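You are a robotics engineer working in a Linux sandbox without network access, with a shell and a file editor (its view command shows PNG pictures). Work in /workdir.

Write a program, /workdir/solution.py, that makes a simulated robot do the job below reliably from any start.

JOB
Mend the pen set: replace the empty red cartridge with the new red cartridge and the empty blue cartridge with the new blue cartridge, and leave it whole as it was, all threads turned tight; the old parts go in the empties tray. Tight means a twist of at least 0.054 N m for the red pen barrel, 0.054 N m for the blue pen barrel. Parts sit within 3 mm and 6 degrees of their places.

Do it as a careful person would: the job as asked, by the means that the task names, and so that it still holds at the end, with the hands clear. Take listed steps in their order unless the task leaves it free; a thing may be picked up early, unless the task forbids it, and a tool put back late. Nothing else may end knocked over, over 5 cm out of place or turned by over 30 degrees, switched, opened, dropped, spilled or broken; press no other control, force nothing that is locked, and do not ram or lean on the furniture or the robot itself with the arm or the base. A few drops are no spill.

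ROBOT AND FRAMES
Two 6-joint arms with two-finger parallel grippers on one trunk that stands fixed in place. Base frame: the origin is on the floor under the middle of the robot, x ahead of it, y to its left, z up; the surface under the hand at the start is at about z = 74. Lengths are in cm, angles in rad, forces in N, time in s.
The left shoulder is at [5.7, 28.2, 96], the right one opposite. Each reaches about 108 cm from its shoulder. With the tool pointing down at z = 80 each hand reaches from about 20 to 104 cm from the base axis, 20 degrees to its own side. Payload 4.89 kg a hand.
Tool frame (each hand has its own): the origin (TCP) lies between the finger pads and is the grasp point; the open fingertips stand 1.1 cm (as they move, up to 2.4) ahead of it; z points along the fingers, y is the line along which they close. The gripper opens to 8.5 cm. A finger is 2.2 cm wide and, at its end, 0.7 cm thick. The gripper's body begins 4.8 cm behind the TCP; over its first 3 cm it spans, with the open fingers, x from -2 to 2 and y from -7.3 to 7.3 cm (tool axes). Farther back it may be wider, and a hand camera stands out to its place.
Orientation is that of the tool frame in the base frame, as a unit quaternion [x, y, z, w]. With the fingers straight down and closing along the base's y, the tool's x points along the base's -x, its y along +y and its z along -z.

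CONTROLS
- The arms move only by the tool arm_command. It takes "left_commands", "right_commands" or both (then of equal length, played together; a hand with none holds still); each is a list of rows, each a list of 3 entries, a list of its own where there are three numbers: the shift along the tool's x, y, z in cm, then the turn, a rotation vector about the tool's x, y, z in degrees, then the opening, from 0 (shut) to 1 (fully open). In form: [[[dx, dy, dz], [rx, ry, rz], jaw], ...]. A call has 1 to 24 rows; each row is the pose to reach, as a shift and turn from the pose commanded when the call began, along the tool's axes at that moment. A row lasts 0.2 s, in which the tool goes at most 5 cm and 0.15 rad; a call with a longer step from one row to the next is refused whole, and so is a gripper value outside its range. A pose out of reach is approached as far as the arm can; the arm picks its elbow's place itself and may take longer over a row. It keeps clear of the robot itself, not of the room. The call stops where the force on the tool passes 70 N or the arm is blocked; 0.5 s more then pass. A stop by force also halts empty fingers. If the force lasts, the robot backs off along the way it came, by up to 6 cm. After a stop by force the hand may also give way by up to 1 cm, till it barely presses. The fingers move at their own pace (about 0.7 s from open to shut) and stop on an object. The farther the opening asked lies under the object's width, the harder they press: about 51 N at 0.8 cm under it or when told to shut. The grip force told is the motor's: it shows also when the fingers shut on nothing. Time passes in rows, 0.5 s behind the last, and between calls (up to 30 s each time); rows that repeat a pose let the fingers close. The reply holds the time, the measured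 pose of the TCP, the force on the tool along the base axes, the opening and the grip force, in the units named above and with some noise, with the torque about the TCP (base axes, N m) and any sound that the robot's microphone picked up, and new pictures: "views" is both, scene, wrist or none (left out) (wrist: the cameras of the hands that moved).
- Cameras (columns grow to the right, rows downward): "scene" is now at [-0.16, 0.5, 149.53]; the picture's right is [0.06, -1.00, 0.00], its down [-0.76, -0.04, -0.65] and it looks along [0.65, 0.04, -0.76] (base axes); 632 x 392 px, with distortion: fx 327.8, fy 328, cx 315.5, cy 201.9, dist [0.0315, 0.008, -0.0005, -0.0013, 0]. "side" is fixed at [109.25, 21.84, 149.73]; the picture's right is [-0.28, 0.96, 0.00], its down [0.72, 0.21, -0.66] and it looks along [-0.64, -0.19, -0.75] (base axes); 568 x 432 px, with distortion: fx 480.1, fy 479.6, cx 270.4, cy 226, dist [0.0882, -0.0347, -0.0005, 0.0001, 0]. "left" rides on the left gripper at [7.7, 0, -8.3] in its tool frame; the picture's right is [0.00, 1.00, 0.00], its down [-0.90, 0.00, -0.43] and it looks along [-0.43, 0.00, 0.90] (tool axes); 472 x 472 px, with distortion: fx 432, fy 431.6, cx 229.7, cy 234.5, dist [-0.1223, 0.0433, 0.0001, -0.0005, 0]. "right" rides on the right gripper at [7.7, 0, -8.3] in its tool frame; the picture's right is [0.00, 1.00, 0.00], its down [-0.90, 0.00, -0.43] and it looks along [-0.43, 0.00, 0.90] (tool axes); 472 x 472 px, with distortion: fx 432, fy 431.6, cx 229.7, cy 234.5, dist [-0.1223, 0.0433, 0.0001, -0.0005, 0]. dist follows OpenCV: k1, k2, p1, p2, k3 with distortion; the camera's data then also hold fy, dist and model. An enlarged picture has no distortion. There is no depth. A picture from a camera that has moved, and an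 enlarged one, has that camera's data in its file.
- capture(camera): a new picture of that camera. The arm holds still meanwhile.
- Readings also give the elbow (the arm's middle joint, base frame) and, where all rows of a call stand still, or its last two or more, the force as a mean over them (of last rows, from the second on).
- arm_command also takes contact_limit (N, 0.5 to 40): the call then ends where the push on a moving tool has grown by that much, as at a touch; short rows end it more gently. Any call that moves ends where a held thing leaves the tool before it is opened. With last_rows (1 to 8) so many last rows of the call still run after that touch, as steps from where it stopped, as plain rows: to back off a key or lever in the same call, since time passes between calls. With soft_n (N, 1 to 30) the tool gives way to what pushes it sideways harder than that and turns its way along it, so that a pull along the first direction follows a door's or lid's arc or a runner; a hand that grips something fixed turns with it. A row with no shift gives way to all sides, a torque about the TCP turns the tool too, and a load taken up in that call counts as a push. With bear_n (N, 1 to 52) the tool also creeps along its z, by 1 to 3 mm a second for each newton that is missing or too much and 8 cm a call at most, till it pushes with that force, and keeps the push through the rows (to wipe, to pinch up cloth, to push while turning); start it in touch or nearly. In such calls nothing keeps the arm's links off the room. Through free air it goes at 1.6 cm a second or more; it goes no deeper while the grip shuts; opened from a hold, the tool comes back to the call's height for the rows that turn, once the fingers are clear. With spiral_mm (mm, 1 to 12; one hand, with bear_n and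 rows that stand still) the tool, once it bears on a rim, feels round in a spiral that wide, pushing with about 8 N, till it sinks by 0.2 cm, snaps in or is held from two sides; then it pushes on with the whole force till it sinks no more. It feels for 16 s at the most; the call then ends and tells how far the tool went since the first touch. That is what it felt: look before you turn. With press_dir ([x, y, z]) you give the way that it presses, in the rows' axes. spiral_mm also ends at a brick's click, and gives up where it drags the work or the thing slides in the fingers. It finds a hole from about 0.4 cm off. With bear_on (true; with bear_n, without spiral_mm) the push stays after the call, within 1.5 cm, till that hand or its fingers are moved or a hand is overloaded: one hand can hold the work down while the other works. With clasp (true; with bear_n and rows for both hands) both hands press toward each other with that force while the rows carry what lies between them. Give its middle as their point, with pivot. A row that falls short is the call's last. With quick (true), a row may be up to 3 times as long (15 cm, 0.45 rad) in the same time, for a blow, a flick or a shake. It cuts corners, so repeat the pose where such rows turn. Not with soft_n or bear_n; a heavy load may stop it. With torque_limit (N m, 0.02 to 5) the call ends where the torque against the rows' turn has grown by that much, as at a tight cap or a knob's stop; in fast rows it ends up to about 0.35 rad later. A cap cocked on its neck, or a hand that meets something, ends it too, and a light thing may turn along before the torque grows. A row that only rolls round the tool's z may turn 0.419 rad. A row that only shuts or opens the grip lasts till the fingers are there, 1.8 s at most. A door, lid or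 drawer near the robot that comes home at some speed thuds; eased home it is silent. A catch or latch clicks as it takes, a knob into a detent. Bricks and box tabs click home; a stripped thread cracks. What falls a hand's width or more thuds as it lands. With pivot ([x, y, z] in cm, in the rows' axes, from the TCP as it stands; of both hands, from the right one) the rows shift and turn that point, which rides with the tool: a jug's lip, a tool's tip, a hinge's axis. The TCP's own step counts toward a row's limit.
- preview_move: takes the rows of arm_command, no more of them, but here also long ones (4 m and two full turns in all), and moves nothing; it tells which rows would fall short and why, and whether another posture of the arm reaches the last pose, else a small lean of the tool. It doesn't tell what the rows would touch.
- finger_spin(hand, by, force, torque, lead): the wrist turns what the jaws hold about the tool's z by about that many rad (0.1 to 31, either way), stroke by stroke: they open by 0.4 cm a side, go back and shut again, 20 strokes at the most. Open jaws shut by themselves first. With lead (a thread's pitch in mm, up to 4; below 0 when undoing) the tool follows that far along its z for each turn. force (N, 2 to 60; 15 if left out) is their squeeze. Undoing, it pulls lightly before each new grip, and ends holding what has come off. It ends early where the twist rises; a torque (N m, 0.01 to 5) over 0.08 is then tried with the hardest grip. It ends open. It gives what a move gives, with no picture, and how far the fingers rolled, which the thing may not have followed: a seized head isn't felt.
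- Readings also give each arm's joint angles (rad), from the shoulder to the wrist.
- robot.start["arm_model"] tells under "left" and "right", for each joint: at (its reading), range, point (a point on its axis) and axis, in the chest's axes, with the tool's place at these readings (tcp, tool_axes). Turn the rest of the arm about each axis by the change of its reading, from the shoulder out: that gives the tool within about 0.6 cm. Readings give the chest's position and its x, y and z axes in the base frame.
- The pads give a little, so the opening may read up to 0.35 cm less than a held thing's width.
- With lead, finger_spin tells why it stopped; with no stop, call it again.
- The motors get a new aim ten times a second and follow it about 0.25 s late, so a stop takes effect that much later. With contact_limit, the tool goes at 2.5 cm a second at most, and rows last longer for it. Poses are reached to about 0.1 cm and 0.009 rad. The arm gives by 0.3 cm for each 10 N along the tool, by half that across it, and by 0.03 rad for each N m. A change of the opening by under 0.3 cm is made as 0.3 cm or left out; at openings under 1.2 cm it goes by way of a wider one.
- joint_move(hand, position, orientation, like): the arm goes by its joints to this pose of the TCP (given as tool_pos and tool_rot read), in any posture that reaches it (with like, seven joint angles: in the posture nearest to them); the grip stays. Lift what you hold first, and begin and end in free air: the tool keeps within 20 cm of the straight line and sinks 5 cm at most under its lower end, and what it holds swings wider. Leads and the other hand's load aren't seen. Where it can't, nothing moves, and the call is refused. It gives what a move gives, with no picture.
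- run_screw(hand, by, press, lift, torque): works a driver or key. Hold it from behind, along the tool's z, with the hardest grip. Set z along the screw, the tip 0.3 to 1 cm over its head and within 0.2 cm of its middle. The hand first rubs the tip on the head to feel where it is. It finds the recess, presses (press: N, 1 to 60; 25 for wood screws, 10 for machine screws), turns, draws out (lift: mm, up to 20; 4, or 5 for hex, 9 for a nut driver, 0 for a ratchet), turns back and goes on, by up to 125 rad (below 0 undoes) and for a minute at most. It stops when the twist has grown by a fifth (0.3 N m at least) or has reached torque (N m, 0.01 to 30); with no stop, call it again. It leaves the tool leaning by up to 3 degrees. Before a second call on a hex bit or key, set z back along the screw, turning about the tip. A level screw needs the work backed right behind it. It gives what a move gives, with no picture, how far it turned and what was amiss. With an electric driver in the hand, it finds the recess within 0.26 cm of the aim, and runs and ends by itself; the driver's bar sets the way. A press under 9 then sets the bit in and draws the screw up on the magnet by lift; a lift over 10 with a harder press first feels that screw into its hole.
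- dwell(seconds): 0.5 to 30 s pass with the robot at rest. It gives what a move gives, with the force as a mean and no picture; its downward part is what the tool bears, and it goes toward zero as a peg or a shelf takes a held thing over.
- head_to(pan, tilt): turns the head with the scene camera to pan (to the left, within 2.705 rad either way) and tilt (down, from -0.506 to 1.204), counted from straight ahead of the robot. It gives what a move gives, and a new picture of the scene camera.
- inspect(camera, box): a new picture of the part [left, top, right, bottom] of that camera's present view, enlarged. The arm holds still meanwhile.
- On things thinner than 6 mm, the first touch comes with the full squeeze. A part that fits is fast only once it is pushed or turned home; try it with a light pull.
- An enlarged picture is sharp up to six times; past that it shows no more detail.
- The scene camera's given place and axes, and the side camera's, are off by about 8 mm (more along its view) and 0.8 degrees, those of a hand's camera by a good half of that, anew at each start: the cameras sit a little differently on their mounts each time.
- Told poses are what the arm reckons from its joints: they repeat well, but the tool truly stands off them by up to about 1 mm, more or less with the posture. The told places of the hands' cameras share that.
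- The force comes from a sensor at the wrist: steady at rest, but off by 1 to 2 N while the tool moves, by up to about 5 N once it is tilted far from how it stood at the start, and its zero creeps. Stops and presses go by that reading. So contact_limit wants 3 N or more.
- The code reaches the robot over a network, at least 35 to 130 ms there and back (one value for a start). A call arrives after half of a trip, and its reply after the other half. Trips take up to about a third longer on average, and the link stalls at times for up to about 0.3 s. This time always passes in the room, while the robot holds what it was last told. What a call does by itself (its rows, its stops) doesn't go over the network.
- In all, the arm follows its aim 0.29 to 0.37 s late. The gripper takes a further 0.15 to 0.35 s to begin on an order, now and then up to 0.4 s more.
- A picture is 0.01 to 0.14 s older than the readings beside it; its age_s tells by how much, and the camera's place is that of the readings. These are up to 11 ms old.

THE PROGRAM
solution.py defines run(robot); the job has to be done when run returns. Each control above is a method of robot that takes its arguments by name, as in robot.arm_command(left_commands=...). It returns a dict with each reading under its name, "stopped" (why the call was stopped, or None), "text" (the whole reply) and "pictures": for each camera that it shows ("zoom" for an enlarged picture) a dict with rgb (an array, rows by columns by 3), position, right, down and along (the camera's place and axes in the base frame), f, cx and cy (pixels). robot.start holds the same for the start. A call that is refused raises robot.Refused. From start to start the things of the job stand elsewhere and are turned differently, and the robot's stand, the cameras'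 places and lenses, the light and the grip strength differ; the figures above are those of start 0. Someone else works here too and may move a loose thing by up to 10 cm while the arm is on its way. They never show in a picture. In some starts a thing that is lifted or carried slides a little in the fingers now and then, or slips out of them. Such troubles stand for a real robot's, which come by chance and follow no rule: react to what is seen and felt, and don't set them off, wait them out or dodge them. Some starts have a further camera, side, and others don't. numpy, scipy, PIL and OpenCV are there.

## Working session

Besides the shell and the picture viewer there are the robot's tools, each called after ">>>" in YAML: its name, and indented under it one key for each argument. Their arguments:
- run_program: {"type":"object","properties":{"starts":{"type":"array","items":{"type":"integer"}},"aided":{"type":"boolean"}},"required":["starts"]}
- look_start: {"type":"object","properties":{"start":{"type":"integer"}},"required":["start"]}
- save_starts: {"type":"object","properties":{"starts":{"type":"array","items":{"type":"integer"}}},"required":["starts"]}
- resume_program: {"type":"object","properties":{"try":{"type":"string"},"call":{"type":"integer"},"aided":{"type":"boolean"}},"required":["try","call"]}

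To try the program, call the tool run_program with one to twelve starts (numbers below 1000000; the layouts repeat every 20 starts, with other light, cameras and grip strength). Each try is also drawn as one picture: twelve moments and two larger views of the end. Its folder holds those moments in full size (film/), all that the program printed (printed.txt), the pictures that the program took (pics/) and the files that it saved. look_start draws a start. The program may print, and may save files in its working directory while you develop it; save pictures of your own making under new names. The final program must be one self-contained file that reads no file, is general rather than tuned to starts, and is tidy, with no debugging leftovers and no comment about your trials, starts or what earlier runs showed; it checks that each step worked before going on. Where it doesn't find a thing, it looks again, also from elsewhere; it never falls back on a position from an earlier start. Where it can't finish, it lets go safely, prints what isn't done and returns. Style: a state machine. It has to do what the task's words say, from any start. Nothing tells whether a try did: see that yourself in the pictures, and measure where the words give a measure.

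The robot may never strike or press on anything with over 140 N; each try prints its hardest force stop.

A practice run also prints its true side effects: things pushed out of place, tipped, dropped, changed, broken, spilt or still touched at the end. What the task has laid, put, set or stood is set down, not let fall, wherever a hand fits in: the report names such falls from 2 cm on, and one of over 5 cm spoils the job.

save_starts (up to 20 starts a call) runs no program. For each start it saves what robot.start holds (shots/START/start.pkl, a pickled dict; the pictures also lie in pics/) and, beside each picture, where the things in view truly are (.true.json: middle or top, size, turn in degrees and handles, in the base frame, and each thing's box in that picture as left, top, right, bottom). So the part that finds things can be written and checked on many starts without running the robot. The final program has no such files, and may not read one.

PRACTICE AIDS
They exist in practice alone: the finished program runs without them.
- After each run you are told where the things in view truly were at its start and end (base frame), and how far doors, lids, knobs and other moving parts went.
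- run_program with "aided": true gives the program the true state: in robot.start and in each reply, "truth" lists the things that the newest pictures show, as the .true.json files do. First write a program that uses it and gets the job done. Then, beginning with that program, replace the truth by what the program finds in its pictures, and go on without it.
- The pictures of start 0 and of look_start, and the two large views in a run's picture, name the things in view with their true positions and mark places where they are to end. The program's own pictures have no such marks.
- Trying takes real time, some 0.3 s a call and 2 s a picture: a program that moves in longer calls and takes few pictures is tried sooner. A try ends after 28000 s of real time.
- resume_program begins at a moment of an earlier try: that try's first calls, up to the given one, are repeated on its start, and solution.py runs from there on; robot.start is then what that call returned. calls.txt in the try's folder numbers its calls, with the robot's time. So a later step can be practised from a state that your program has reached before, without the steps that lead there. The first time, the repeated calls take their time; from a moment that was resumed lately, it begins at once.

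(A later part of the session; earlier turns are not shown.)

```bash
cd /workdir && ls && wc -l src/*.py && cat build.sh && cat /tmp/ed.py && cat src/a_head.py src/b_vision.py src/c_parts.py
```

```text
__pycache__
build.sh
cal0.py
cal1.py
dev.py
ds.py
exp1.py
exp2.py
g1.py
h_drops.py
h_slips.py
ins.py
lib0.py
log.txt
m1.py
mont.py
pics
reach.py
runs
short.py
shots
solution.py
src
src_bak1
src_bak2
src_bak3
st1.py
start0
t2.py
t_cal.py
t_coarse.py
t_find.py
t_fl.py
t_grasp.py
t_mat.py
t_post.py
t_show.py
tab.py
tight.py
v
vis0.py
  109 src/a_head.py
  307 src/b_vision.py
   59 src/c_parts.py
  265 src/d_arm.py
  127 src/e_bench.py
  129 src/f_find.py
  571 src/g_job.py
 1567 total
#!/bin/bash
# ./build.sh            -> final solution.py
# ./build.sh dev [hook] -> with logging harness (and a hook file)
cd /workdir
cat src/[a-z]_*.py > solution.py
if [ "$1" = dev ]; then echo "CFG = {}" >> solution.py; [ -n "$2" ] && cat "$2" >> solution.py; cat dev.py >> solution.py; fi
python3 -m py_compile solution.py && wc -l solution.py
def sub(f,a,b,n=1):
    p='/workdir/src/'+f; s=open(p).read(); assert s.count(a)==n,(f,a,s.count(a)); open(p,'w').write(s.replace(a,b))
"""Mend a two-pen desk set: swap both ink cartridges and screw the barrels back on.

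For each pen, red first, the barrel is unscrewed and stood on a peg of the rest, the
empty cartridge is pulled while the other hand holds the stand down and is laid in the
tray, the new one is pushed home, and the barrel is screwed tight again.

Lengths are in cm, angles in rad, forces in N; positions are in the base frame.
"""
from collections import Counter
from contextlib import suppress
from copy import copy
from dataclasses import dataclass, replace
from enum import Enum, auto
from functools import lru_cache
from itertools import product
from typing import NamedTuple

import cv2
import numpy as np
from scipy.ndimage import gaussian_filter1d
from scipy.optimize import least_squares
from scipy.spatial.transform import Rotation

# Heights.
TABLE = 74.0
MAT_TOP = TABLE + 0.8
STAND_TOP = MAT_TOP + 2.25
FLANGE_TOP = MAT_TOP + 2.55     # the gold ring round the foot of each pen
NECK_TOP = MAT_TOP + 6.5        # the threaded neck of a nib section
THREAD_START = MAT_TOP + 6.1    # a barrel's foot, resting loose on its thread
BARREL_SEAT = MAT_TOP + 5.8     # a barrel's foot, screwed home
CARTRIDGE_SEAT = MAT_TOP + 5.3  # a cartridge's nose, pushed home
HOLDER_TOP = MAT_TOP + 1.7
HOLE_FLOOR = MAT_TOP + 0.4
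REST_TOP = MAT_TOP + 0.8
PEG_TOP = MAT_TOP + 2.8
TRAY_FLOOR = MAT_TOP + 0.4
TRAY_RIM = MAT_TOP + 2.5
LEAFLET_TOP = MAT_TOP + 26.0
LOOKOUT = MAT_TOP + 18.0        # the TCP's height for a look at what lies below
HIGHEST_CARRY = MAT_TOP + 20.0  # the TCP's height as it takes a barrel over a pen

# Sizes; places on a block are counted along and across it from its middle.
PEN_OFFSET = 4.2
FLANGE_RADIUS = 1.385
FLANGE_THICKNESS = 0.2
CARTRIDGE_RADIUS, CARTRIDGE_LENGTH = 0.365, 3.8
CARTRIDGE_PROFILE = ((0.0, 0.35, 0.75, CARTRIDGE_LENGTH), (0.26, 0.26, 0.365, 0.365))
BARREL_PROFILE = ((0.0, 4.0, 6.3, 7.25), (0.775, 0.775, 0.69, 0.45))
TRAY_WALL = 0.45
PEGS = ((-3.0, 0.0), (3.0, 0.0))
HOLES = tuple(product((-4.0, 0.0, 4.0), (-2.2, 2.2)))
LEAFLET_FOOT = 15.0             # the leaflet leans back from this far behind the mat's middle
LEAFLET_SLOPE = 1.9
TABLE_END = 48.0                # farther than this beside the mat's middle, furniture may stand
THREAD_LEAD = 0.1 / (2 * np.pi)

# The arms and hands.
ARM_LENGTH = 81.7               # upper arm and forearm together
ARM_OFFSET = 13.3               # the wrist stands this far beside their plane
WRIST_LINK = 10.0
HAND_LENGTH = 24.2              # from the wrist to the TCP
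EASY_STRETCH, MOST_STRETCH = 0.99, 1.03     # shares of the arm's length, at the highest carry
FULL_OPENING = 8.5
FINGERTIP = 2.4                 # shut fingertips stand this far ahead of the TCP
FINGER_HALF_WIDTH = 1.1
PLAY = 1.0                      # the fingers' opening beyond a part's width, in tight places
SAG, WORST_SAG = 0.8, 3.5       # room for a part that slides: as a rule, and once it seems to have
GIVE = 0.03                     # cm that the arm yields along the tool for each N
WRIST_SWING = 2.9               # the wrist's roll is used this far either way
MOST_TIP = 0.85                 # the hand leans this far at the most
YAWS = np.radians(sorted(range(-130, 131, 10), key=abs))
MOST_ROWS = 24

# Forces and twists (N m).
TOUCH = 4.0
HOLD_DOWN = 35.0
SNUG_PUSH = 14.0
FIRMEST_PUSH = 54.0
TIGHT = 0.1

MOST_STROKES = 8
MOST_TRIES = 10


class Setback(Exception):
    """A step did not work out; it may be tried again."""


def heading(angle):
    return np.array([np.cos(angle), np.sin(angle)])


def bearing(vector):
    return np.arctan2(vector[1], vector[0])


def wrapped(angle, period=2 * np.pi):
    return (angle + period / 2) % period - period / 2


def unit(vectors):
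    return vectors / (np.linalg.norm(vectors, axis=-1, keepdims=True) + 1e-9)


def ramp(value, zero, one):
    return np.clip((value - zero) / (one - zero), 0.0, 1.0)


# ---------------------------------------------------------------- pictures

class View:
    """A picture with its camera; mount corrects the camera's told place and turn."""

    def __init__(self, picture, mount=np.zeros(6)):
        self.image = picture["rgb"].astype(np.float32)
        axes = np.array([picture["right"], picture["down"], picture["along"]], float).T
        self.told_axes = Rotation.from_matrix(axes).as_matrix()
        self.told_position = np.array(picture["position"], float)
        self.focal = np.array([picture["f"], picture.get("fy", picture["f"])])
        self.middle = np.array([picture["cx"], picture["cy"]])
        self.distortion = np.array(picture.get("dist", np.zeros(5)), float)
        self.remount(mount)

    def remount(self, mount):
        self.position = self.told_position + self.told_axes @ mount[:3]
        self.axes = self.told_axes @ Rotation.from_rotvec(mount[3:]).as_matrix()

    def rays(self, points):
        """Directions to the points, in the camera's axes."""
        return (np.asarray(points, float) - self.position) @ self.axes

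    def project(self, points):
        rays = self.rays(points)
        depth = np.maximum(rays[..., 2], 1e-3)
        x, y = rays[..., 0] / depth, rays[..., 1] / depth
        k1, k2, p1, p2, k3 = self.distortion
        r2 = np.minimum(x * x + y * y, 2.0)
        gain = 1 + r2 * (k1 + r2 * (k2 + r2 * k3))
        bent = np.stack([x * gain + 2 * p1 * x * y + p2 * (r2 + 2 * x * x),
                         y * gain + 2 * p2 * x * y + p1 * (r2 + 2 * y * y)], -1)
        return bent * self.focal + self.middle

    def sample(self, points, image=None):
        """The picture's values where a 2-D array of points shows; NaN outside it."""
        pixels = np.clip(self.project(points), -1e4, 1e4).astype(np.float32)
        return cv2.remap(self.image if image is None else image, pixels, None,
                         cv2.INTER_LINEAR, borderValue=(np.nan,) * 4)


def at_height(xy, z):
    return np.concatenate([xy, np.broadcast_to(z, xy.shape[:-1])[..., None]], -1)


def square_grid(centre, half, step):
    offsets = step * np.arange(-round(half / step), round(half / step) + 1)
    return np.stack(np.meshgrid(offsets, offsets, indexing="ij"), -1) + centre


def teal(rgb):
    """How much a colour is the mat's, from 0 to 1."""
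    r, g, b = np.moveaxis(rgb, -1, 0)
    return ramp((np.minimum(g, b) - r) / (g + 15), 0.15, 0.3) * ramp(b / (g + 5), 1.35, 1.2)


def warmth(rgb):
    return (rgb[..., 0] - rgb[..., 2]) / (rgb[..., 0] + rgb[..., 2] + 20)


def gold(rgb):
    return (rgb[..., :2].mean(-1) - rgb[..., 2]) / (rgb.mean(-1) + 20)


def tinted(rgb):
    """How far a colour is from grey, from 0 to 1."""
    return np.nan_to_num(ramp(np.ptp(rgb, axis=-1) / (rgb.mean(-1) + 15), 0.35, 0.7))


def ink(rgb, colour):
    """How purely red or blue a colour is; wood, gold and teal come out near 0."""
    r, g, b = np.moveaxis(rgb, -1, 0)
    if colour == "red":
        return (r - np.maximum(g, b) - 1.5 * np.maximum(g - b, 0)) / (r + 25)
    return (b - np.maximum(g, r) - 0.3 * np.maximum(g - r, 0)) / (b + 25)


def strongest_edges(signal, margin):
    """For each row, the index of its steepest rise and the same to a fraction."""
    slope = gaussian_filter1d(np.nan_to_num(signal), 2.0, axis=1, order=1)
    index = margin + np.argmax(slope[:, margin:-margin], axis=1)
    before, peak, after = (slope[np.arange(len(slope)), index + k] for k in (-1, 0, 1))
    bend = np.minimum(before - 2 * peak + after, -1e-6)
    return index, index + np.clip(0.5 * (before - after) / bend, -1, 1)


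def beside(samples, index, offsets):
    """The mean colour of each row at these offsets from its index."""
    return samples[np.arange(len(samples))[:, None], index[:, None] + offsets].mean(1)


# ---------------------------------------------------------------- blocks on the mat

@dataclass(eq=False)
class Block:
    """A flat, oblong thing; yaw is the heading of its long side."""
    name: str
    length: float
    width: float
    top: float
    wooden: bool = False
    on_mat: bool = True
    centre: np.ndarray = None
    yaw: float = np.pi / 2

    def put(self, centre, yaw):
        self.centre = np.array(centre, float)
        self.yaw += wrapped(yaw - self.yaw, np.pi)

    @property
    def axes(self):
        return np.array([heading(self.yaw), heading(self.yaw + np.pi / 2)])

    def point(self, spot):
        return self.centre + np.asarray(spot, float) @ self.axes

    def spot(self, xy):
        return (xy - self.centre) @ self.axes.T

    def covers(self, xy, margin=0.0):
        half = np.array([self.length, self.width]) / 2 + margin
        return (np.abs(self.spot(xy)) <= half).all(-1)


def find_mat(view, mat):
    """Place the mat on the largest teal patch ahead of the robot, if it has its size."""
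    step = 0.5
    grid = square_grid(np.array([70.0, 0.0]), 60.0, step)
    mask = (teal(np.nan_to_num(view.sample(at_height(grid, MAT_TOP)))) > 0.5) & (grid[..., 0] < 110)
    count, labels, stats, _ = cv2.connectedComponentsWithStats(mask.astype(np.uint8))
    if count < 2:
        return False
    patch = grid[labels == 1 + np.argmax(stats[1:, cv2.CC_STAT_AREA])]
    centre, sides, angle = cv2.minAreaRect(patch.astype(np.float32))
    if abs(max(sides) - mat.length) > 7 or abs(min(sides) - mat.width) > 7:
        return False
    mat.put(centre, np.radians(angle + (90 if sides[0] < sides[1] else 0)))
    return True


def match_block(view, block, around, reach, mat, others):
    """Place a block roughly: where its shape is filled with its tint and ringed by mat."""
    step = 0.5
    grid = square_grid(around, reach + block.length / 2 + 3, step)
    rgb = view.sample(at_height(grid, (block.top + MAT_TOP) / 2))
    tint = ramp(warmth(rgb), 0.03, 0.12) if block.wooden else ramp(warmth(rgb), 0.24, 0.16)
    ground = np.nan_to_num(teal(rgb), nan=0.5).astype(np.float32)
    body = np.nan_to_num((1 - teal(rgb)) * tint, nan=0.5).astype(np.float32)
    taken = np.any([~mat.covers(grid)] + [other.covers(grid, 0.7) for other in others], 0)
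    body[taken], ground[taken] = 0.0, 0.7
    cells = square_grid(np.zeros(2), block.length / 2 + 5, step)
    near = np.linalg.norm(grid - around, axis=-1) <= reach
    best = (1.4, None, None)
    for yaw in np.radians(np.arange(0, 180, 4)):
        shape = Block("", block.length, block.width, block.top, centre=np.zeros(2), yaw=yaw)
        inside = shape.covers(cells)
        ring = shape.covers(cells, 2.0) & ~shape.covers(cells, 0.5)
        score = near * sum(cv2.filter2D(image, -1, (kernel / kernel.sum()).astype(np.float32))
                           for image, kernel in ((body, inside), (ground, ring)))
        peak = np.unravel_index(np.argmax(score), score.shape)
        if score[peak] > best[0]:
            best = (score[peak], grid[peak], yaw)
    if best[1] is not None:
        block.put(*best[1:])
    return best[1] is not None


def find_stand(view, stand, mat):
    """Place the stand roughly, by its pens; its yaw heads from the blue to the red one."""
    grid = square_grid(mat.centre, mat.length / 2, 0.5)
    grid = grid[None, mat.covers(grid, -2.5)]
    feet = []
    for colour in ("red", "blue"):
        column = np.mean([ramp(ink(np.nan_to_num(view.sample(at_height(grid, z))), colour), 0, 0.4)
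                          for z in BARREL_SEAT + np.linspace(0.5, 7.0, 10)], 0)
        if column.max() < 0.4:
            return False
        feet.append(grid[column > 0.93 * column.max()].mean(0))
    if abs(np.linalg.norm(feet[0] - feet[1]) - 2 * PEN_OFFSET) > 2.5:
        return False
    stand.centre, stand.yaw = np.mean(feet, 0), bearing(feet[0] - feet[1])
    return True


def outline_edges(view, block, window):
    """Points along a block's outline, their normals, and how far out the teal begins or ends."""
    spots, normals = [], []
    half = np.array([block.length, block.width]) / 2
    for axis, sign in product((0, 1), (-1, 1)):
        for along in np.arange(0.9 - half[1 - axis], half[1 - axis] - 0.8, 0.25):
            spots.append(np.roll([sign * half[axis], along], axis))
            normals.append(np.roll([sign, 0], axis))
    points, normals = block.point(spots), np.array(normals) @ block.axes
    side_shows = ((view.position[:2] - points) * normals).sum(1) > 0
    floor, outward = (MAT_TOP, 1) if block.on_mat else (TABLE, -1)
    height = np.where(side_shows, floor, block.top)
    step, margin = 0.03, 10
    offsets = step * np.arange(-round(window / step) - margin, round(window / step) + margin + 1)
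    lines = points[:, None] + offsets[:, None] * normals[:, None]
    rgb = view.sample(at_height(lines, height[:, None]))
    index, fine = strongest_edges(outward * (teal(rgb) + (rgb @ [-2, 1, 1]) / 200), margin)
    gap = outward * np.arange(5, margin)
    found = (np.isfinite(rgb).all((1, 2)) & (teal(beside(rgb, index, gap)) > 0.7)
             & (teal(beside(rgb, index, -gap)) < 0.5))
    return points[found], normals[found], offsets[0] + step * fine[found]


def fit_outline(view, block):
    """Refine a block's place by three of its sides, or the mat's by one; keep it where that fails."""
    trial = replace(block)
    for window in (1.5, 0.8, 0.4):
        points, normals, offsets = outline_edges(view, trial, window)
        if len(points) < 25:
            return False
        arms = points - trial.centre
        effect = np.c_[normals, arms[:, 0] * normals[:, 1] - arms[:, 1] * normals[:, 0],
                       np.ones(len(points))]
        fit = least_squares(lambda x: np.r_[effect @ x - offsets, x * (0.02, 0.02, 0.5, 1.5)], np.zeros(4),
                            loss="cauchy", f_scale=window / 5)
        trial.put(trial.centre + fit.x[:2], trial.yaw + fit.x[2])
    close = np.abs(fit.fun[:-4]) < 0.15
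    sides = np.round(normals[close] @ trial.axes.T)
    seen = [np.sum(sides[:, axis] == sign) >= 5 for axis, sign in product((0, 1), (-1, 1))]
    if sum(seen) < (3 if block.on_mat else 1) or abs(fit.x[3]) > 0.4:
        return False
    block.put(trial.centre, trial.yaw)
    return True


# ---------------------------------------------------------------- the pens' flanges

def flange_edges(view, centre, window):
    """Rays, in the camera's axes, to where a flange's gold meets the marble."""
    step, margin = 0.02, 10
    count = round(window / step) + margin
    radii = FLANGE_RADIUS + step * np.arange(-count, count + 1)
    spokes = heading(np.linspace(0, 2 * np.pi, 90, endpoint=False)).T
    rgb = view.sample(at_height(centre + radii[:, None] * spokes[:, None], FLANGE_TOP))
    index, fine = strongest_edges(rgb @ [-0.5, -0.5, 1], margin)
    inner, outer = beside(rgb, index, np.arange(-8, -4)), beside(rgb, index, np.arange(5, 10))
    found = (np.isfinite(rgb).all((1, 2)) & (gold(inner) > gold(outer) + 0.12)
             & (inner[:, 1] > 0.55 * inner[:, 0]) & (np.abs(gold(outer)) < 0.33)
             & (outer[:, 0] < 1.25 * outer[:, 1]) & (outer.mean(1) > 50))
    edges = centre + (radii[0] + step * fine)[:, None] * spokes
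    return view.rays(at_height(edges[found], FLANGE_TOP))


def flange_misses(view, rays, centre):
    """By how much each ray passes outside a flange that stands at centre."""
    directions = rays @ view.axes.T
    slopes, start = directions[:, :2] / directions[:, 2:], view.position[:2] - centre
    nearest = -(slopes @ start) / np.maximum((slopes ** 2).sum(1), 1e-9)
    top = FLANGE_TOP - view.position[2]
    drop = np.clip(nearest, top - FLANGE_THICKNESS, top)
    return np.linalg.norm(start + slopes * drop[:, None], axis=1) - FLANGE_RADIUS


def fit_flange(view, centre):
    """The middle of the flange near centre and the rays to its edge, or None."""
    for window in (0.35, 0.25, 0.15):
        rays = flange_edges(view, centre, window)
        if len(rays) < 25:
            return None
        fit = least_squares(lambda xy: flange_misses(view, rays, xy), centre,
                            loss="cauchy", f_scale=window / 6)
        centre = fit.x
    return (centre, rays) if np.sum(np.abs(fit.fun) < 0.05) >= 25 else None


def fit_stand(view, stand, socket):
    """Refine the stand's place by its outline, then the pen at socket by its flange."""
    outlined = fit_outline(view, stand)
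    near, far = fit_flange(view, stand.point(socket)), fit_flange(view, stand.point(-socket))
    if near and far and abs(np.linalg.norm(near[0] - far[0]) - 2 * PEN_OFFSET) < 0.2:
        stand.put(stand.centre, bearing(near[0] - far[0]))
    elif not (outlined and near and np.linalg.norm(near[0] - stand.point(socket)) < 0.35):
        return outlined
    stand.put(near[0] - socket @ stand.axes, stand.yaw)
    return True


def solve_mount(sightings):
    """A hand camera's mounting error from (view, side, middle, rays) of both flanges."""
    middles = [np.mean([middle for _, s, middle, _ in sightings if s == side], 0)
               for side in (1, -1)]

    def misses(x):
        parts = []
        for view, side, _, rays in sightings:
            view.remount(x[:6])
            parts.append(flange_misses(view, rays, x[6:8] if side > 0 else x[8:10]))
        return np.concatenate(parts)

    def priors(x):
        spacing = np.linalg.norm(x[6:8] - x[8:10]) - 2 * PEN_OFFSET
        return np.r_[x[:3] / (0.4, 0.4, 0.8), x[3:6] / 0.008, spacing / 0.005]

    x = np.r_[np.zeros(6), middles[0], middles[1]]
    weights = 1.0
    for _ in range(4):
        x = least_squares(lambda x: np.r_[misses(x) * weights / 0.08, priors(x)], x,
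                          x_scale="jac", max_nfev=8).x
        errors = np.abs(misses(x))
        weights = 1 / np.hypot(1, errors / max(0.03, 3 * np.median(errors)))
    return x[:6], np.median(errors)


# ---------------------------------------------------------------- loose parts

class Place(Enum):
    SEATED = auto()     # screwed or pushed home on its pen
    PERCHED = auto()    # on its pen, but not fast
    STORED = auto()     # upright in the holder, on the rest or on the mat
    HELD = auto()
    FETCHED = auto()    # held, but to be gripped anew before it can be used
    LOOSE = auto()      # somewhere near its last known place
    DISCARDED = auto()


class Part:
    """A barrel or a cartridge. Counted from its foot, profile gives distances and the radii
    there, coloured the stretch that has the ink's colour, and hang the TCP in an upright grip;
    perch is the height of its foot when it sits loose on its pen."""

    def __init__(self, name, pen, profile, coloured, hang, perch):
        self.name, self.pen = name, pen
        self.profile, self.coloured, self.hang, self.perch = profile, coloured, hang, perch
        self.length, self.radius = map(max, profile)
        self.opening = 2 * self.radius + 1.3    # fingers this far apart go round it freely
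        self.place = self.base = self.spot = self.foot = self.last_seen = None

    def put(self, place, base=None, spot=None, foot=None):
        self.place, self.base, self.spot, self.foot = place, base, spot, foot

    def lose(self, xy):
        self.put(Place.LOOSE)
        self.last_seen = xy

    @property
    def xy(self):
        return self.base.point(self.spot)


class Pen:
    """One pen and the parts that belong to it; socket is its place on the stand."""

    def __init__(self, colour, side, stand, holder):
        self.colour, self.socket = colour, np.array([side * PEN_OFFSET, 0.0])
        self.barrel = Part(f"{colour} barrel", self, BARREL_PROFILE, (0.5, 7.1), 4.4, THREAD_START)
        self.empty, self.new = (
            Part(f"{kind} {colour} cartridge", self, CARTRIDGE_PROFILE, coloured, 4.0, CARTRIDGE_SEAT + 0.2)
            for kind, coloured in (("empty", (1.1, 1.3)), ("new", (0.1, 3.7))))
        self.barrel.put(Place.SEATED, stand, self.socket, BARREL_SEAT)
        self.empty.put(Place.SEATED, stand, self.socket, CARTRIDGE_SEAT)
        self.new.put(Place.STORED, holder, None, HOLE_FLOOR)
        self.turned = 0.0                   # how far the barrel has been screwed back on


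def inked(view, part, xy, foot):
    """How strongly the part's colour shows where it would stand."""
    ring = np.vstack([np.zeros(2), 0.6 * part.radius * heading(np.arange(6) * np.pi / 3).T])
    heights = foot + part.length * np.linspace(0.5, 1.0, 10)
    rgb = view.sample(at_height(np.tile(xy + ring, (len(heights), 1, 1)), heights[:, None]))
    return np.percentile(ink(np.nan_to_num(rgb), part.pen.colour), 80)
```

```bash
cd /workdir && cat src/d_arm.py src/e_bench.py
```

```text
# ---------------------------------------------------------------- arms

@dataclass(eq=False)
class Pose:
    """A hand's pose. At yaw 0 its camera is on the robot's side; lean points the way
    that the wrist leans out from above the fingers and is as long as that angle."""
    xy: np.ndarray
    z: float
    yaw: float = 0.0
    lean: np.ndarray = (0.0, 0.0)

    @property
    def position(self):
        return np.r_[self.xy, self.z]

    @property
    def rotation(self):
        return (Rotation.from_rotvec([-self.lean[1], self.lean[0], 0.0])
                * Rotation.from_rotvec([0.0, 0.0, self.yaw]) * Rotation.from_quat([0, 1, 0, 0]))

    def at(self, z):
        return replace(self, z=z)

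    def shifted(self, shift):
        return replace(self, xy=self.xy + shift[:2], z=self.z + shift[2])

    def backed(self, distance):
        """Drawn back along the fingers."""
        return self.shifted(self.rotation.apply([0.0, 0.0, -distance]))

    def gap(self, other):
        """How far another pose is off, a turn counted at 10 cm from the TCP."""
        return np.linalg.norm(np.r_[other.position - self.position, 10 * (other.yaw - self.yaw),
                                    10 * np.subtract(other.lean, self.lean)])

    def path_to(self, goal, stride, swing):
        """Poses that lead to the goal in steps of at most stride cm and swing rad."""
        first, last = (np.r_[pose.position, pose.yaw, pose.lean] for pose in (self, goal))
        way = last - first
        steps = max(np.linalg.norm(way[:3]) / stride, (abs(way[3]) + np.hypot(*way[4:])) / swing)
        return [Pose(v[:2], v[2], v[3], v[4:]) for v in np.linspace(first, last, int(steps) + 2)[1:]]


def tipped(xy, z, yaw, tip):
    """A pose that is tipped about the fingers' closing line, the camera rising."""
    return Pose(xy, z, yaw, tip * heading(yaw))


def fingertip(width):
    """How far the fingertips stand ahead of the TCP at this opening."""
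    return np.interp(width, (0.0, 2.5, 4.8, 7.3, FULL_OPENING), (FINGERTIP, 2.35, 2.1, 1.5, 1.1))


@lru_cache
def hand_shape(width):
    """Points that fill a hand at this opening, in the tool's axes."""
    half, knuckle = width / 2, 6.3 + 0.13 * width
    z = np.r_[-30:-12:2.0, -12:-2.5:1.0, -2.0, -1.4, -0.6, 0.2, 1.0, 1.7, FINGERTIP][:, None, None]
    outer = np.interp(z, (-20, -16, -10, -7, -6, -2, -1.4, 1.7, FINGERTIP),
                      (5.5, 4.2, 4.2, knuckle, knuckle, half + 3.3, half + 1.25, half + 1.25, half + 0.7))
    inner = np.where(z > -4.8, half, 0.0)
    x = np.linspace(-1, 1, 7) * np.interp(z, (-20, -16, -10, -8, -4.8, -1.4),
                                          (5.5, 3.8, 3.8, 2.0, 2.0, FINGER_HALF_WIDTH))
    y = inner + (outer - inner) * np.linspace(0, 1, 6)[:, None]
    side = np.stack(np.broadcast_arrays(x, y, np.minimum(z, fingertip(width))), -1).reshape(-1, 3)
    camera = list(product(np.linspace(-5.4, 9.8, 16), (-1.4, 0, 1.4), (-11.6, -8.2)))
    return np.vstack([side, side * (1, -1, 1), camera])


class Arm:
    """One arm with its hand, its camera and the part that it holds."""

    def __init__(self, robot, name, readings):
        self.robot, self.name, self.readings = robot, name, readings
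        self.side = 1 if name == "left" else -1
        model = robot.start["arm_model"][name]
        self.root = readings["chest position"] + np.dot(model["point"][0], readings["chest axes"])
        self.roll_sign = np.sign(model["axis"][6][2])
        self.aim = self.pose        # the pose last commanded
        self.mount = None
        self.opening = FULL_OPENING
        self.load = None
        self.ends = None            # the held part's foot and top, in the tool's axes
        self.span = None            # how wide it is between the fingers
        self.sag = None             # how much lower it may hang

    def reading(self, key):
        return np.array(self.readings[f"{self.name}_{key}"], float)

    @property
    def twist(self):
        """The wrist's roll from the middle of its range, counted like yaw."""
        return self.roll_sign * self.reading("joint angles")[6]

    @property
    def pose(self):
        return self.as_pose(self.reading("tool_pos"), Rotation.from_quat(self.reading("tool_rot")))

    def as_pose(self, position, rotation):
        up = rotation.apply([0.0, 0.0, -1.0])
        lean = up[:2] / np.sinc(np.arccos(min(up[2], 1.0)) / np.pi)
        yaw = -(Pose(position[:2], position[2], 0.0, lean).rotation.inv() * rotation).as_rotvec()[2]
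        return Pose(position[:2], position[2], self.twist + wrapped(yaw - self.twist), lean)

    def shape(self, sagging=True):
        """Points that fill the hand and what it holds, in the tool's axes."""
        if self.load is None:
            return hand_shape(self.opening)
        spokes = self.load.radius * np.vstack([np.eye(3), -np.eye(3)])
        spine = np.linspace(*self.ends, 6) + (0.0, 0.0, sagging * self.sag)
        return np.vstack([hand_shape(round(self.span, 1)), *(spokes + point for point in spine)])

    def load_axis(self, yaw, tip):
        """The way from the held part's foot to its top, with the hand so turned and tipped."""
        return tipped(np.zeros(2), 0.0, yaw, tip).rotation.apply(unit(self.ends[1] - self.ends[0]))

    def resting(self, xy, floor, yaw, tip):
        """The tipped pose that has the held part over xy, and it or the fingers near the floor."""
        pose = tipped(xy, floor + 0.1, yaw, tip)
        return pose.shifted(-np.r_[pose.rotation.apply(self.ends)[:, :2].mean(0),
                                   pose.rotation.apply(self.shape(sagging=False))[:, 2].min()])

    def posture(self, pose):
        """The share of its length that the arm needs for a pose, and the wrist's roll there."""
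        up = pose.rotation.apply([0.0, 0.0, -1.0])
        wrist = pose.position + HAND_LENGTH * up - self.root
        swing = bearing(wrist) + self.side * np.arcsin(ARM_OFFSET / np.hypot(*wrist[:2]))
        plane = np.array([np.r_[heading(swing), 0.0], [0.0, 0.0, 1.0]])
        link = heading(bearing(plane @ up) - np.pi / 2) @ plane
        roll = bearing(-pose.rotation.inv().apply(link))
        return (np.linalg.norm(plane @ (wrist - WRIST_LINK * link)) / ARM_LENGTH,
                pose.yaw - swing + wrapped(roll - pose.yaw + swing))

    def stretch(self, xy):
        return self.posture(Pose(xy, HIGHEST_CARRY))[0]

    def reaches(self, pose, limit=EASY_STRETCH):
        """Whether the hand can take this pose and rise from it."""
        stretch, roll = self.posture(pose.at(HIGHEST_CARRY))
        return stretch < limit and abs(roll) < WRIST_SWING

    def unwound(self, pose):
        """The same pose, with the yaw that keeps the wrist's roll within half a turn."""
        roll = self.posture(pose)[1]
        return replace(pose, yaw=pose.yaw - roll + wrapped(roll))

    def lookout(self, xy, yaw, rise, slant):
        """A pose that points the hand at a place, leaning toward the shoulder: by slant, or
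        more if the place is far."""
        for angle in np.arange(slant, 0.7, 0.1):
            lean = angle * heading(bearing(self.root[:2] - xy))
            pose = Pose(xy, STAND_TOP, yaw, lean).backed(LOOKOUT - STAND_TOP + rise)
            if self.posture(pose)[0] < 0.96:
                break
        return pose

    def send(self, rows, **options):
        """Play rows of (shift, turn), and see that the held part is still there."""
        start, (shift, turn) = self.aim, rows[-1]
        commands = [[np.asarray(row[0], float).tolist(), np.degrees(row[1]).tolist(),
                     self.opening / FULL_OPENING] for row in rows]
        reply = self.robot.arm_command(**{f"{self.name}_commands": commands}, **options)
        self.readings.update(reply)
        if reply["stopped"] or "bear_n" in options:
            self.aim = self.pose
        else:
            self.aim = self.as_pose(start.position + start.rotation.apply(shift),
                                    start.rotation * Rotation.from_rotvec(turn))
        if self.load is not None:
            self.check_load(start.xy)
        return reply

    def check_load(self, came_from):
        part, width, back = self.load, self.reading("grip_width"), came_from - self.pose.xy
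        if width < 0.4 * part.radius:
            self.load = None
            part.lose(self.pose.xy + unit(back) * min(3.0, np.linalg.norm(back)))
            raise Setback(f"the {part.name} slipped from the fingers")
        if width < self.span - 0.08 and self.sag < WORST_SAG:
            self.doubt_grip()
            raise Setback(f"the {part.name} slid in the fingers")

    def doubt_grip(self):
        """Allow for the held part having slid; if it is to be fitted, it needs a new grip."""
        self.sag = WORST_SAG
        if self.load is not None and self.load is not self.load.pen.empty:
            self.load.put(Place.FETCHED)

    def stay(self, rows=3, **options):
        return self.send([(np.zeros(3), np.zeros(3))] * rows, **options)

    def force(self):
        """The steady upward force on the tool."""
        self.stay()
        return self.reading("mean force")[2]

    def follow(self, goal, stride=4.0, **options):
        """Go straight to a pose; False if the robot stopped on the way."""
        path = self.aim.path_to(goal, stride, 0.12)
        for first in range(0, len(path), MOST_ROWS):
            origin, back = self.aim.position, self.aim.rotation.inv()
            rows = [(back.apply(pose.position - origin), (back * pose.rotation).as_rotvec())
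                    for pose in path[first:first + MOST_ROWS]]
            if self.send(rows, **options)["stopped"]:
                return False
        return True

    def move(self, goal, stride=4.0):
        """Go straight to a pose through free air."""
        for attempt in range(3):
            if self.aim.gap(self.pose) > 0.25:
                self.aim = self.pose
            if self.aim.gap(goal) < 0.01:
                return
            if attempt == 2 or not self.follow(goal, stride):
                self.doubt_grip()
                raise Setback(f"the {self.name} hand did not get where it should")

    def feel(self, goal, stride=0.2):
        """Creep to a pose; True if the hand met something first."""
        return not self.follow(goal, stride, contact_limit=TOUCH)

    def roll(self, angle, lead=0.0, swing=0.4, **options):
        """Turn clockwise about the fingers, advancing by lead per rad; False if stopped."""
        steps = int(abs(angle) / swing) + 1
        for first in range(0, steps, MOST_ROWS):
            turns = angle / steps * np.arange(1, min(MOST_ROWS, steps - first) + 1)
            if self.send([((0, 0, lead * t), (0, 0, t)) for t in turns], **options)["stopped"]:
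                return False
        return True

    def open(self, opening):
        """Set the fingers' opening, letting go of what they hold."""
        self.load = None
        if opening != self.opening:
            self.opening = opening
            self.stay(2)

    def grip(self, span, gently=False):
        """Shut the fingers; True if they stop on something about that wide."""
        self.open(span - 0.35 if gently else 0.0)
        self.span = float(self.reading("grip_width"))
        return self.reading("finger_force") > 8.0 and abs(self.span - span) < 0.3

    def hold(self, part, ends=None):
        """Note that the gripped part is carried from now on: upright, or with its ends there."""
        self.load, self.sag = part, SAG
        if ends is None:
            self.ends = np.outer([part.hang, part.hang - part.length], [0.0, 0.0, 1.0])
        else:
            self.ends = self.pose.rotation.inv().apply(ends - self.pose.position)
        part.put(Place.HELD)

    def look(self):
        picture = self.robot.capture(camera=self.name)["pictures"][self.name]
        return View(picture) if self.mount is None else View(picture, self.mount)

    def enlarge(self, view, point, reach):
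        """An enlarged picture of what lies within reach of a point in the present view."""
        half, size = reach * view.focal / view.rays(point)[2], np.array(view.image.shape[1::-1])
        middle = np.clip(view.project(point), half, size - half)
        box = np.r_[middle - half, middle + half].astype(int).tolist()
        return View(self.robot.inspect(camera=self.name, box=box)["pictures"]["zoom"], self.mount)


# ---------------------------------------------------------------- what stands where

class Stance(NamedTuple):
    arm: Arm
    opening: float
    pose: Pose


def upright_choices(arm, xy, z, opening):
    return [[Stance(arm, opening, Pose(xy, z, yaw))] for yaw in YAWS]


class Bench:
    """The things of the job, and the room that they leave for a hand."""

    def __init__(self):
        self.mat = Block("mat", 64.0, 28.0, MAT_TOP, on_mat=False)
        self.stand = Block("pen stand", 18.0, 10.0, STAND_TOP)
        self.holder = Block("cartridge holder", 12.0, 8.0, HOLDER_TOP, wooden=True)
        self.tray = Block("empties tray", 10.0, 7.5, TRAY_RIM)
        self.rest = Block("barrel rest", 11.0, 5.0, REST_TOP, wooden=True)
        self.blocks = (self.stand, self.holder, self.tray, self.rest)
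        self.pens = [Pen(colour, side, self.stand, self.holder)
                     for colour, side in (("red", 1), ("blue", -1))]
        self.parts = [part for pen in self.pens for part in (pen.barrel, pen.empty, pen.new)]
        self.holes = set(HOLES)     # those that may have a cartridge in them
        self.leaflet_foot = LEAFLET_FOOT

    def others(self, block):
        return [other for other in self.blocks if other is not block and other.centre is not None]

    def posts(self):
        """(place, radius, top) of all that sticks up from the blocks and the mat."""
        for pen in self.pens:
            yield self.stand.point(pen.socket), FLANGE_RADIUS, FLANGE_TOP
            yield self.stand.point(pen.socket), 0.9, NECK_TOP
        for spot in PEGS:
            yield self.rest.point(spot), 0.5, PEG_TOP
        for spot in self.holes:
            yield self.holder.point(spot), CARTRIDGE_RADIUS, HOLE_FLOOR + CARTRIDGE_LENGTH
        for part in self.parts:
            if part.spot is not None:
                yield part.xy, part.radius, part.foot + part.length

    def alike(self, part):
        """(ends, radius) of what else has a part's colour."""
        pen = part.pen
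        upright = [(self.stand.point(pen.socket), 0.8, BARREL_SEAT - 0.9, NECK_TOP - 0.4)] + [
            (other.xy, other.radius, other.foot, other.foot + other.length)
            for other in (pen.barrel, pen.new) if other.spot is not None]
        if pen.new.place is Place.STORED:
            upright += [(self.holder.point(spot), pen.new.radius, HOLE_FLOOR, HOLE_FLOOR + pen.new.length)
                        for spot in self.holes]
        return [(np.array([np.r_[xy, foot], np.r_[xy, top]]), radius) for xy, radius, foot, top in upright]

    def ground(self, xy, margin=0.0, leaflet=True):
        """The height of the table and the blocks at these places, all grown by the margin."""
        along, across = np.moveaxis(self.mat.spot(xy), -1, 0)
        slope = leaflet * LEAFLET_SLOPE * (margin - across - self.leaflet_foot)
        height = np.clip(TABLE + np.where(np.abs(along) > TABLE_END, np.inf, slope), TABLE, LEAFLET_TOP)
        for block in (self.mat, *self.blocks):
            top = block.top
            if block is self.tray:
                top = np.where(block.covers(xy, -TRAY_WALL - margin), TRAY_FLOOR, top)
            height = np.where(block.covers(xy, margin), np.maximum(height, top), height)
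        return height

    def headroom(self, shape, pose, margin, spare=None):
        """How far a hand could sink; posts at the spared places do not count."""
        points = pose.position + pose.rotation.apply(shape)
        xy = points[:, :2]
        height = self.ground(xy, margin)
        for place, radius, top in self.posts():
            if spare is None or np.linalg.norm(place - spare, axis=-1).min() > 0.6:
                near = ((xy - place) ** 2).sum(1) < (radius + margin) ** 2
                height[near] = np.maximum(height[near], top)
        return np.min(points[:, 2] - height - np.where(shape[:, 2] < -1.5, margin, 0.0))

    def raised(self, shape, pose, margin):
        """The pose, raised as far as it takes for a hand to be clear."""
        return pose.at(pose.z + max(0.0, 1.0 - self.headroom(shape, pose, margin)))

    def widened(self, part, ends):
        """The bench with the leaflet set back as far as a part that lies before it shows."""
        depths = -self.mat.spot(ends[:, :2])[:, 1] - (ends[:, 2] - TABLE) / LEAFLET_SLOPE
        bench = copy(self)
        bench.leaflet_foot = max(LEAFLET_FOOT, depths.max() + part.radius + 1.2)
        return bench

    def roomiest(self, choices, spare=None):
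        """The first choice, a list of stances, that is within reach and has about as much
        room as any; None if none has room."""
        for limit in (EASY_STRETCH, MOST_STRETCH):
            reached = [choice for choice in choices
                       if all(arm.reaches(pose, limit) for arm, _, pose in choice)]
            for margin, choice in product((1.0, 0.6, 0.3, 0.1), reached):
                if all(self.headroom(hand_shape(opening), pose, margin, spare) >= 0
                       for _, opening, pose in choice):
                    return choice
        return None

    def choose(self, choices, spare=None):
        choice = self.roomiest(choices, spare)
        if choice is None:
            raise Setback("there is no room for the hand")
        return choice

    def crossing_height(self, shape, start, goal):
        """The height to which both ends of a straight way must be raised for it to be clear."""
        path = [start] + start.path_to(goal, 1.5, 0.2)
        needed = [pose.z + 0.8 - self.headroom(shape, pose, 1.0) for pose in path]
        height = min(start.z, goal.z)
        while np.any(np.linspace(max(start.z, height), max(goal.z, height), len(path)) < needed):
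            height += 0.25
        return height

    def free_spots(self, near):
        """Places on the mat with room round them, the nearest first."""
        grid = self.mat.point(list(product(np.arange(-26, 27, 2.0), np.arange(-7, 10, 2.0))))
        room = np.zeros(len(grid))
        for margin in np.arange(1.0, 8.0):
            room += self.ground(grid, margin) <= MAT_TOP
        for place, _, _ in self.posts():
            room = np.minimum(room, np.linalg.norm(grid - place, axis=1) - 1)
        return grid[np.argsort(np.linalg.norm(grid - near, axis=1) - 10 * room)]
```

```bash
cd /workdir && cat src/f_find.py
```

```text
# ---------------------------------------------------------------- a part that got away

def ink_map(view, bench, part):
    """Where a picture has a part's colour, outside the known things; an empty's band is faint."""
    shown = ramp(ink(view.image, part.pen.colour), 0.04, 0.2 if part is part.pen.empty else 0.4).astype(np.float32)
    for ends, radius in bench.alike(part):
        width = 2 * (radius + 0.25) * view.focal[0] / max(view.rays(ends)[:, 2].min(), 1.0)
        pixels = np.clip(view.project(ends), -1e4, 1e4).astype(int).tolist()
        cv2.line(shown, *pixels, 0.0, int(width) + 1)
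    return shown


def resemblance(view, inks, part, middles, axes, slack):
    """How well a picture shows the part with each of these middles and axes: by the contrast
    within slack across its outline, and by having the ink's colour only where it should."""
    sight = unit(middles - view.position)
    across = unit(np.cross(axes, sight))
    front = np.cross(axes, across)
    receding = np.sum(axes * sight, 1, keepdims=True)
    frame = np.stack([axes, across, front, front * np.sign(receding), np.cross(sight, across)], 1)

    def spots(rows):
        return middles[:, None] + (np.array(rows) - (part.length / 2, 0, 0, 0, 0)) @ frame

    def inkiness(points):
        return np.nan_to_num(view.sample(points, inks)).mean(1)

    def radius(station):
        return np.interp(station, *part.profile)

    outline = [((s, side * radius(s), 0, 0, 0), (0, side, 0, 0, 0))
               for s, side in product(part.length * np.linspace(0.04, 0.96, 10), (1, -1))]
    outline += [((s, radius(s) * np.sin(a), 0, way * radius(s) * np.cos(a), 0),
                 (0, 0.5 * np.sin(a), 0, 0, way))
                for (s, way), a in product(((0.0, -1), (part.length, 1)), (-0.6, 0.0, 0.6))]
    edge, normal = np.swapaxes(outline, 0, 1)
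    inner, outer = spots(edge - slack * normal), spots(edge + slack * normal)
    within, without = view.sample(inner), view.sample(outer)
    contrast = np.linalg.norm(within - without, axis=-1) / (0.15 * (within + without).mean(-1) + 15)
    side = spots([(s, radius(s) * np.sin(a), radius(s) * np.cos(a), 0, 0)
                  for s, a in product(np.linspace(*part.coloured, 5), (-0.5, 0.5))])
    fit = np.nan_to_num(np.tanh(contrast)).mean(1) + inkiness(side) - inkiness(outer)
    if part is part.pen.empty:
        body = np.abs(edge[:, 0] - np.mean(part.coloured)) > 0.7
        return fit - 2 * inkiness(inner[:, body]) - tinted(within[:, body]).mean(1)
    cap = spots([(part.length, *(0.5 * radius(part.length) * heading(a)), 0, 0) for a in range(6)])
    return fit + np.clip(-receding[:, 0], 0, 1) * (inkiness(cap) - inkiness(side)) / 2


def first_guesses(views, maps, bench, part, around, reach, rng):
    """Middles and axes: at random through where the views agree on the ink's colour, and
    upright on all the ground nearby and on the part's pen."""
    heights = np.arange(TABLE, NECK_TOP + part.length, 0.3)
    columns = square_grid(around, reach, reach / 60).reshape(-1, 1, 2)
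    cells = at_height(np.repeat(columns, len(heights), 1), heights)
    agreed = sum(np.sqrt(np.nan_to_num(view.sample(cells, cv2.blur(inks, (3, 3)))).clip(0))
                 for view, inks in zip(views, maps)).ravel()
    best = np.argsort(-agreed)[:1500]
    odds = np.exp(3 * agreed[best])
    seeds = cells.reshape(-1, 3)[rng.choice(best, 8000, p=odds / odds.sum())]
    axes = unit(rng.normal(size=seeds.shape) * (1.0, 1.0, 0.6))
    middles = seeds + (part.length / 2 - rng.uniform(*part.coloured, (len(seeds), 1))) * axes
    xy = square_grid(around, min(reach / 2, 10.0), 0.5 * part.radius).reshape(-1, 2)
    feet = np.vstack([at_height(xy, bench.ground(xy)),
                      np.r_[bench.stand.point(part.pen.socket), part.perch]])
    up = np.tile([0.0, 0.0, 1.0], (len(feet), 1))
    return np.vstack([middles, feet + part.length / 2 * up]), np.vstack([axes, up])


def at_rest(bench, part, middles, axes):
    """Whether a part so placed would rest on something, and not stand in it."""
    spine = middles[:, None] + part.length * np.linspace(-0.5, 0.5, 5)[:, None] * axes[:, None]
    xy, z = spine[..., :2], spine[..., 2]
    off_pen = np.min([np.linalg.norm(xy - bench.stand.point(pen.socket), axis=-1) for pen in bench.pens], 0)
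    touching = (z < bench.ground(xy, 0.8, leaflet=False) + part.radius + 0.4).any(1) | (off_pen < 0.6).all(1)
    sunk = ((z < bench.ground(xy, -0.8, leaflet=False) - 0.3) & ~bench.holder.covers(xy)
            | (z < CARTRIDGE_SEAT - 0.3) & (off_pen < 0.9))
    return touching & ~sunk.any(1)


def find_part(views, bench, part, around, reach, mistaken=()):
    """The foot and top of a part that lies, leans or stands within reach of a place but at none
    of the mistaken ones, and how well they fit. The best guesses are varied ever more finely."""
    rng = np.random.default_rng(0)
    maps = [ink_map(view, bench, part) for view in views]
    middles, axes = first_guesses(views, maps, bench, part, around, reach, rng)
    for slack in np.geomspace(0.7 * part.radius, 0.06, 12):
        fit = at_rest(bench, part, middles, axes) * np.mean(
            [resemblance(view, inks, part, middles, axes, slack) for view, inks in zip(views, maps)], 0)
        for place in mistaken:
            fit *= np.linalg.norm(middles - place, axis=1) > 1.5
        best = np.argsort(-fit)[:60]
        ends = middles[best[0]] + np.outer([-0.5, 0.5], axes[best[0]]) * part.length
        middles, axes = (np.repeat(values[best], 25, 0) for values in (middles, axes))
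        nudges = slack * rng.random((len(axes), 1)) * rng.normal(size=(3, *axes.shape))
        middles = middles + 0.7 * nudges[0] + 1.5 * nudges[2, :, :1] * axes
        axes = unit(axes + 1.5 * nudges[1] / part.length) * rng.choice([1, 1, -1], (len(axes), 1))
    level = bench.ground(ends.mean(0)[:2], -0.2, leaflet=False) + part.radius
    if abs(ends[:, 2].mean() - level) < 0.3 and np.ptp(ends[:, 2]) < 1.0:
        ends[:, 2] = level
    return ends, fit.max()


def grasps(arm, part, ends):
    """Stances round a part that lies or leans, the handiest first: across it, and if it is to
    be stood up, leaning toward its top; then, as beside a wall, from end to end."""
    axis = unit(ends[1] - ends[0])
    slope = np.arccos(axis[2])
    ways = [bearing(axis)] if abs(axis[2]) < 0.98 else np.radians(np.arange(0, 360, 30))
    tips = (0.0, 0.25, -0.25, 0.5, -0.5, 0.8, -0.8)
    handy = 0.0 if part is part.pen.empty else min(slope, 0.8)
    opening = 2 * part.radius + PLAY
    for shares, tip in product(((0.55, 0.8, 0.3), (0.95, 0.15)), (handy, *tips)):
        askew = slope - tip
        depth = FINGER_HALF_WIDTH * abs(np.cos(askew)) + abs(np.sin(askew))
        for share, bite, way, turn in product(shares, (1.5, 0.65, 0.25), ways, (0, np.pi)):
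            over = np.r_[-axis[2] * heading(way), np.sin(slope)]
            pad = (ends[0] + share * part.length * axis
                   + np.copysign(max(depth - bite, 0), np.sin(askew)) * over)
            pose = arm.unwound(Pose(pad[:2], pad[2], way + turn, tip * heading(way)))
            yield Stance(arm, opening, pose.backed(fingertip(opening) - 1.0))
    opening, middle = part.length + PLAY, ends.mean(0)
    for tip, aside, turn in product(tips, (0.0, 0.5, -0.5, 0.95, -0.95), (np.pi / 2, -np.pi / 2)):
        pose = arm.unwound(tipped(middle[:2], middle[2], bearing(axis) + turn, tip))
        if abs(axis[2]) < 0.25:
            yield Stance(arm, opening, pose.shifted(
                pose.rotation.apply([aside, 0.0, 0.5 * part.radius - fingertip(opening)])))
```

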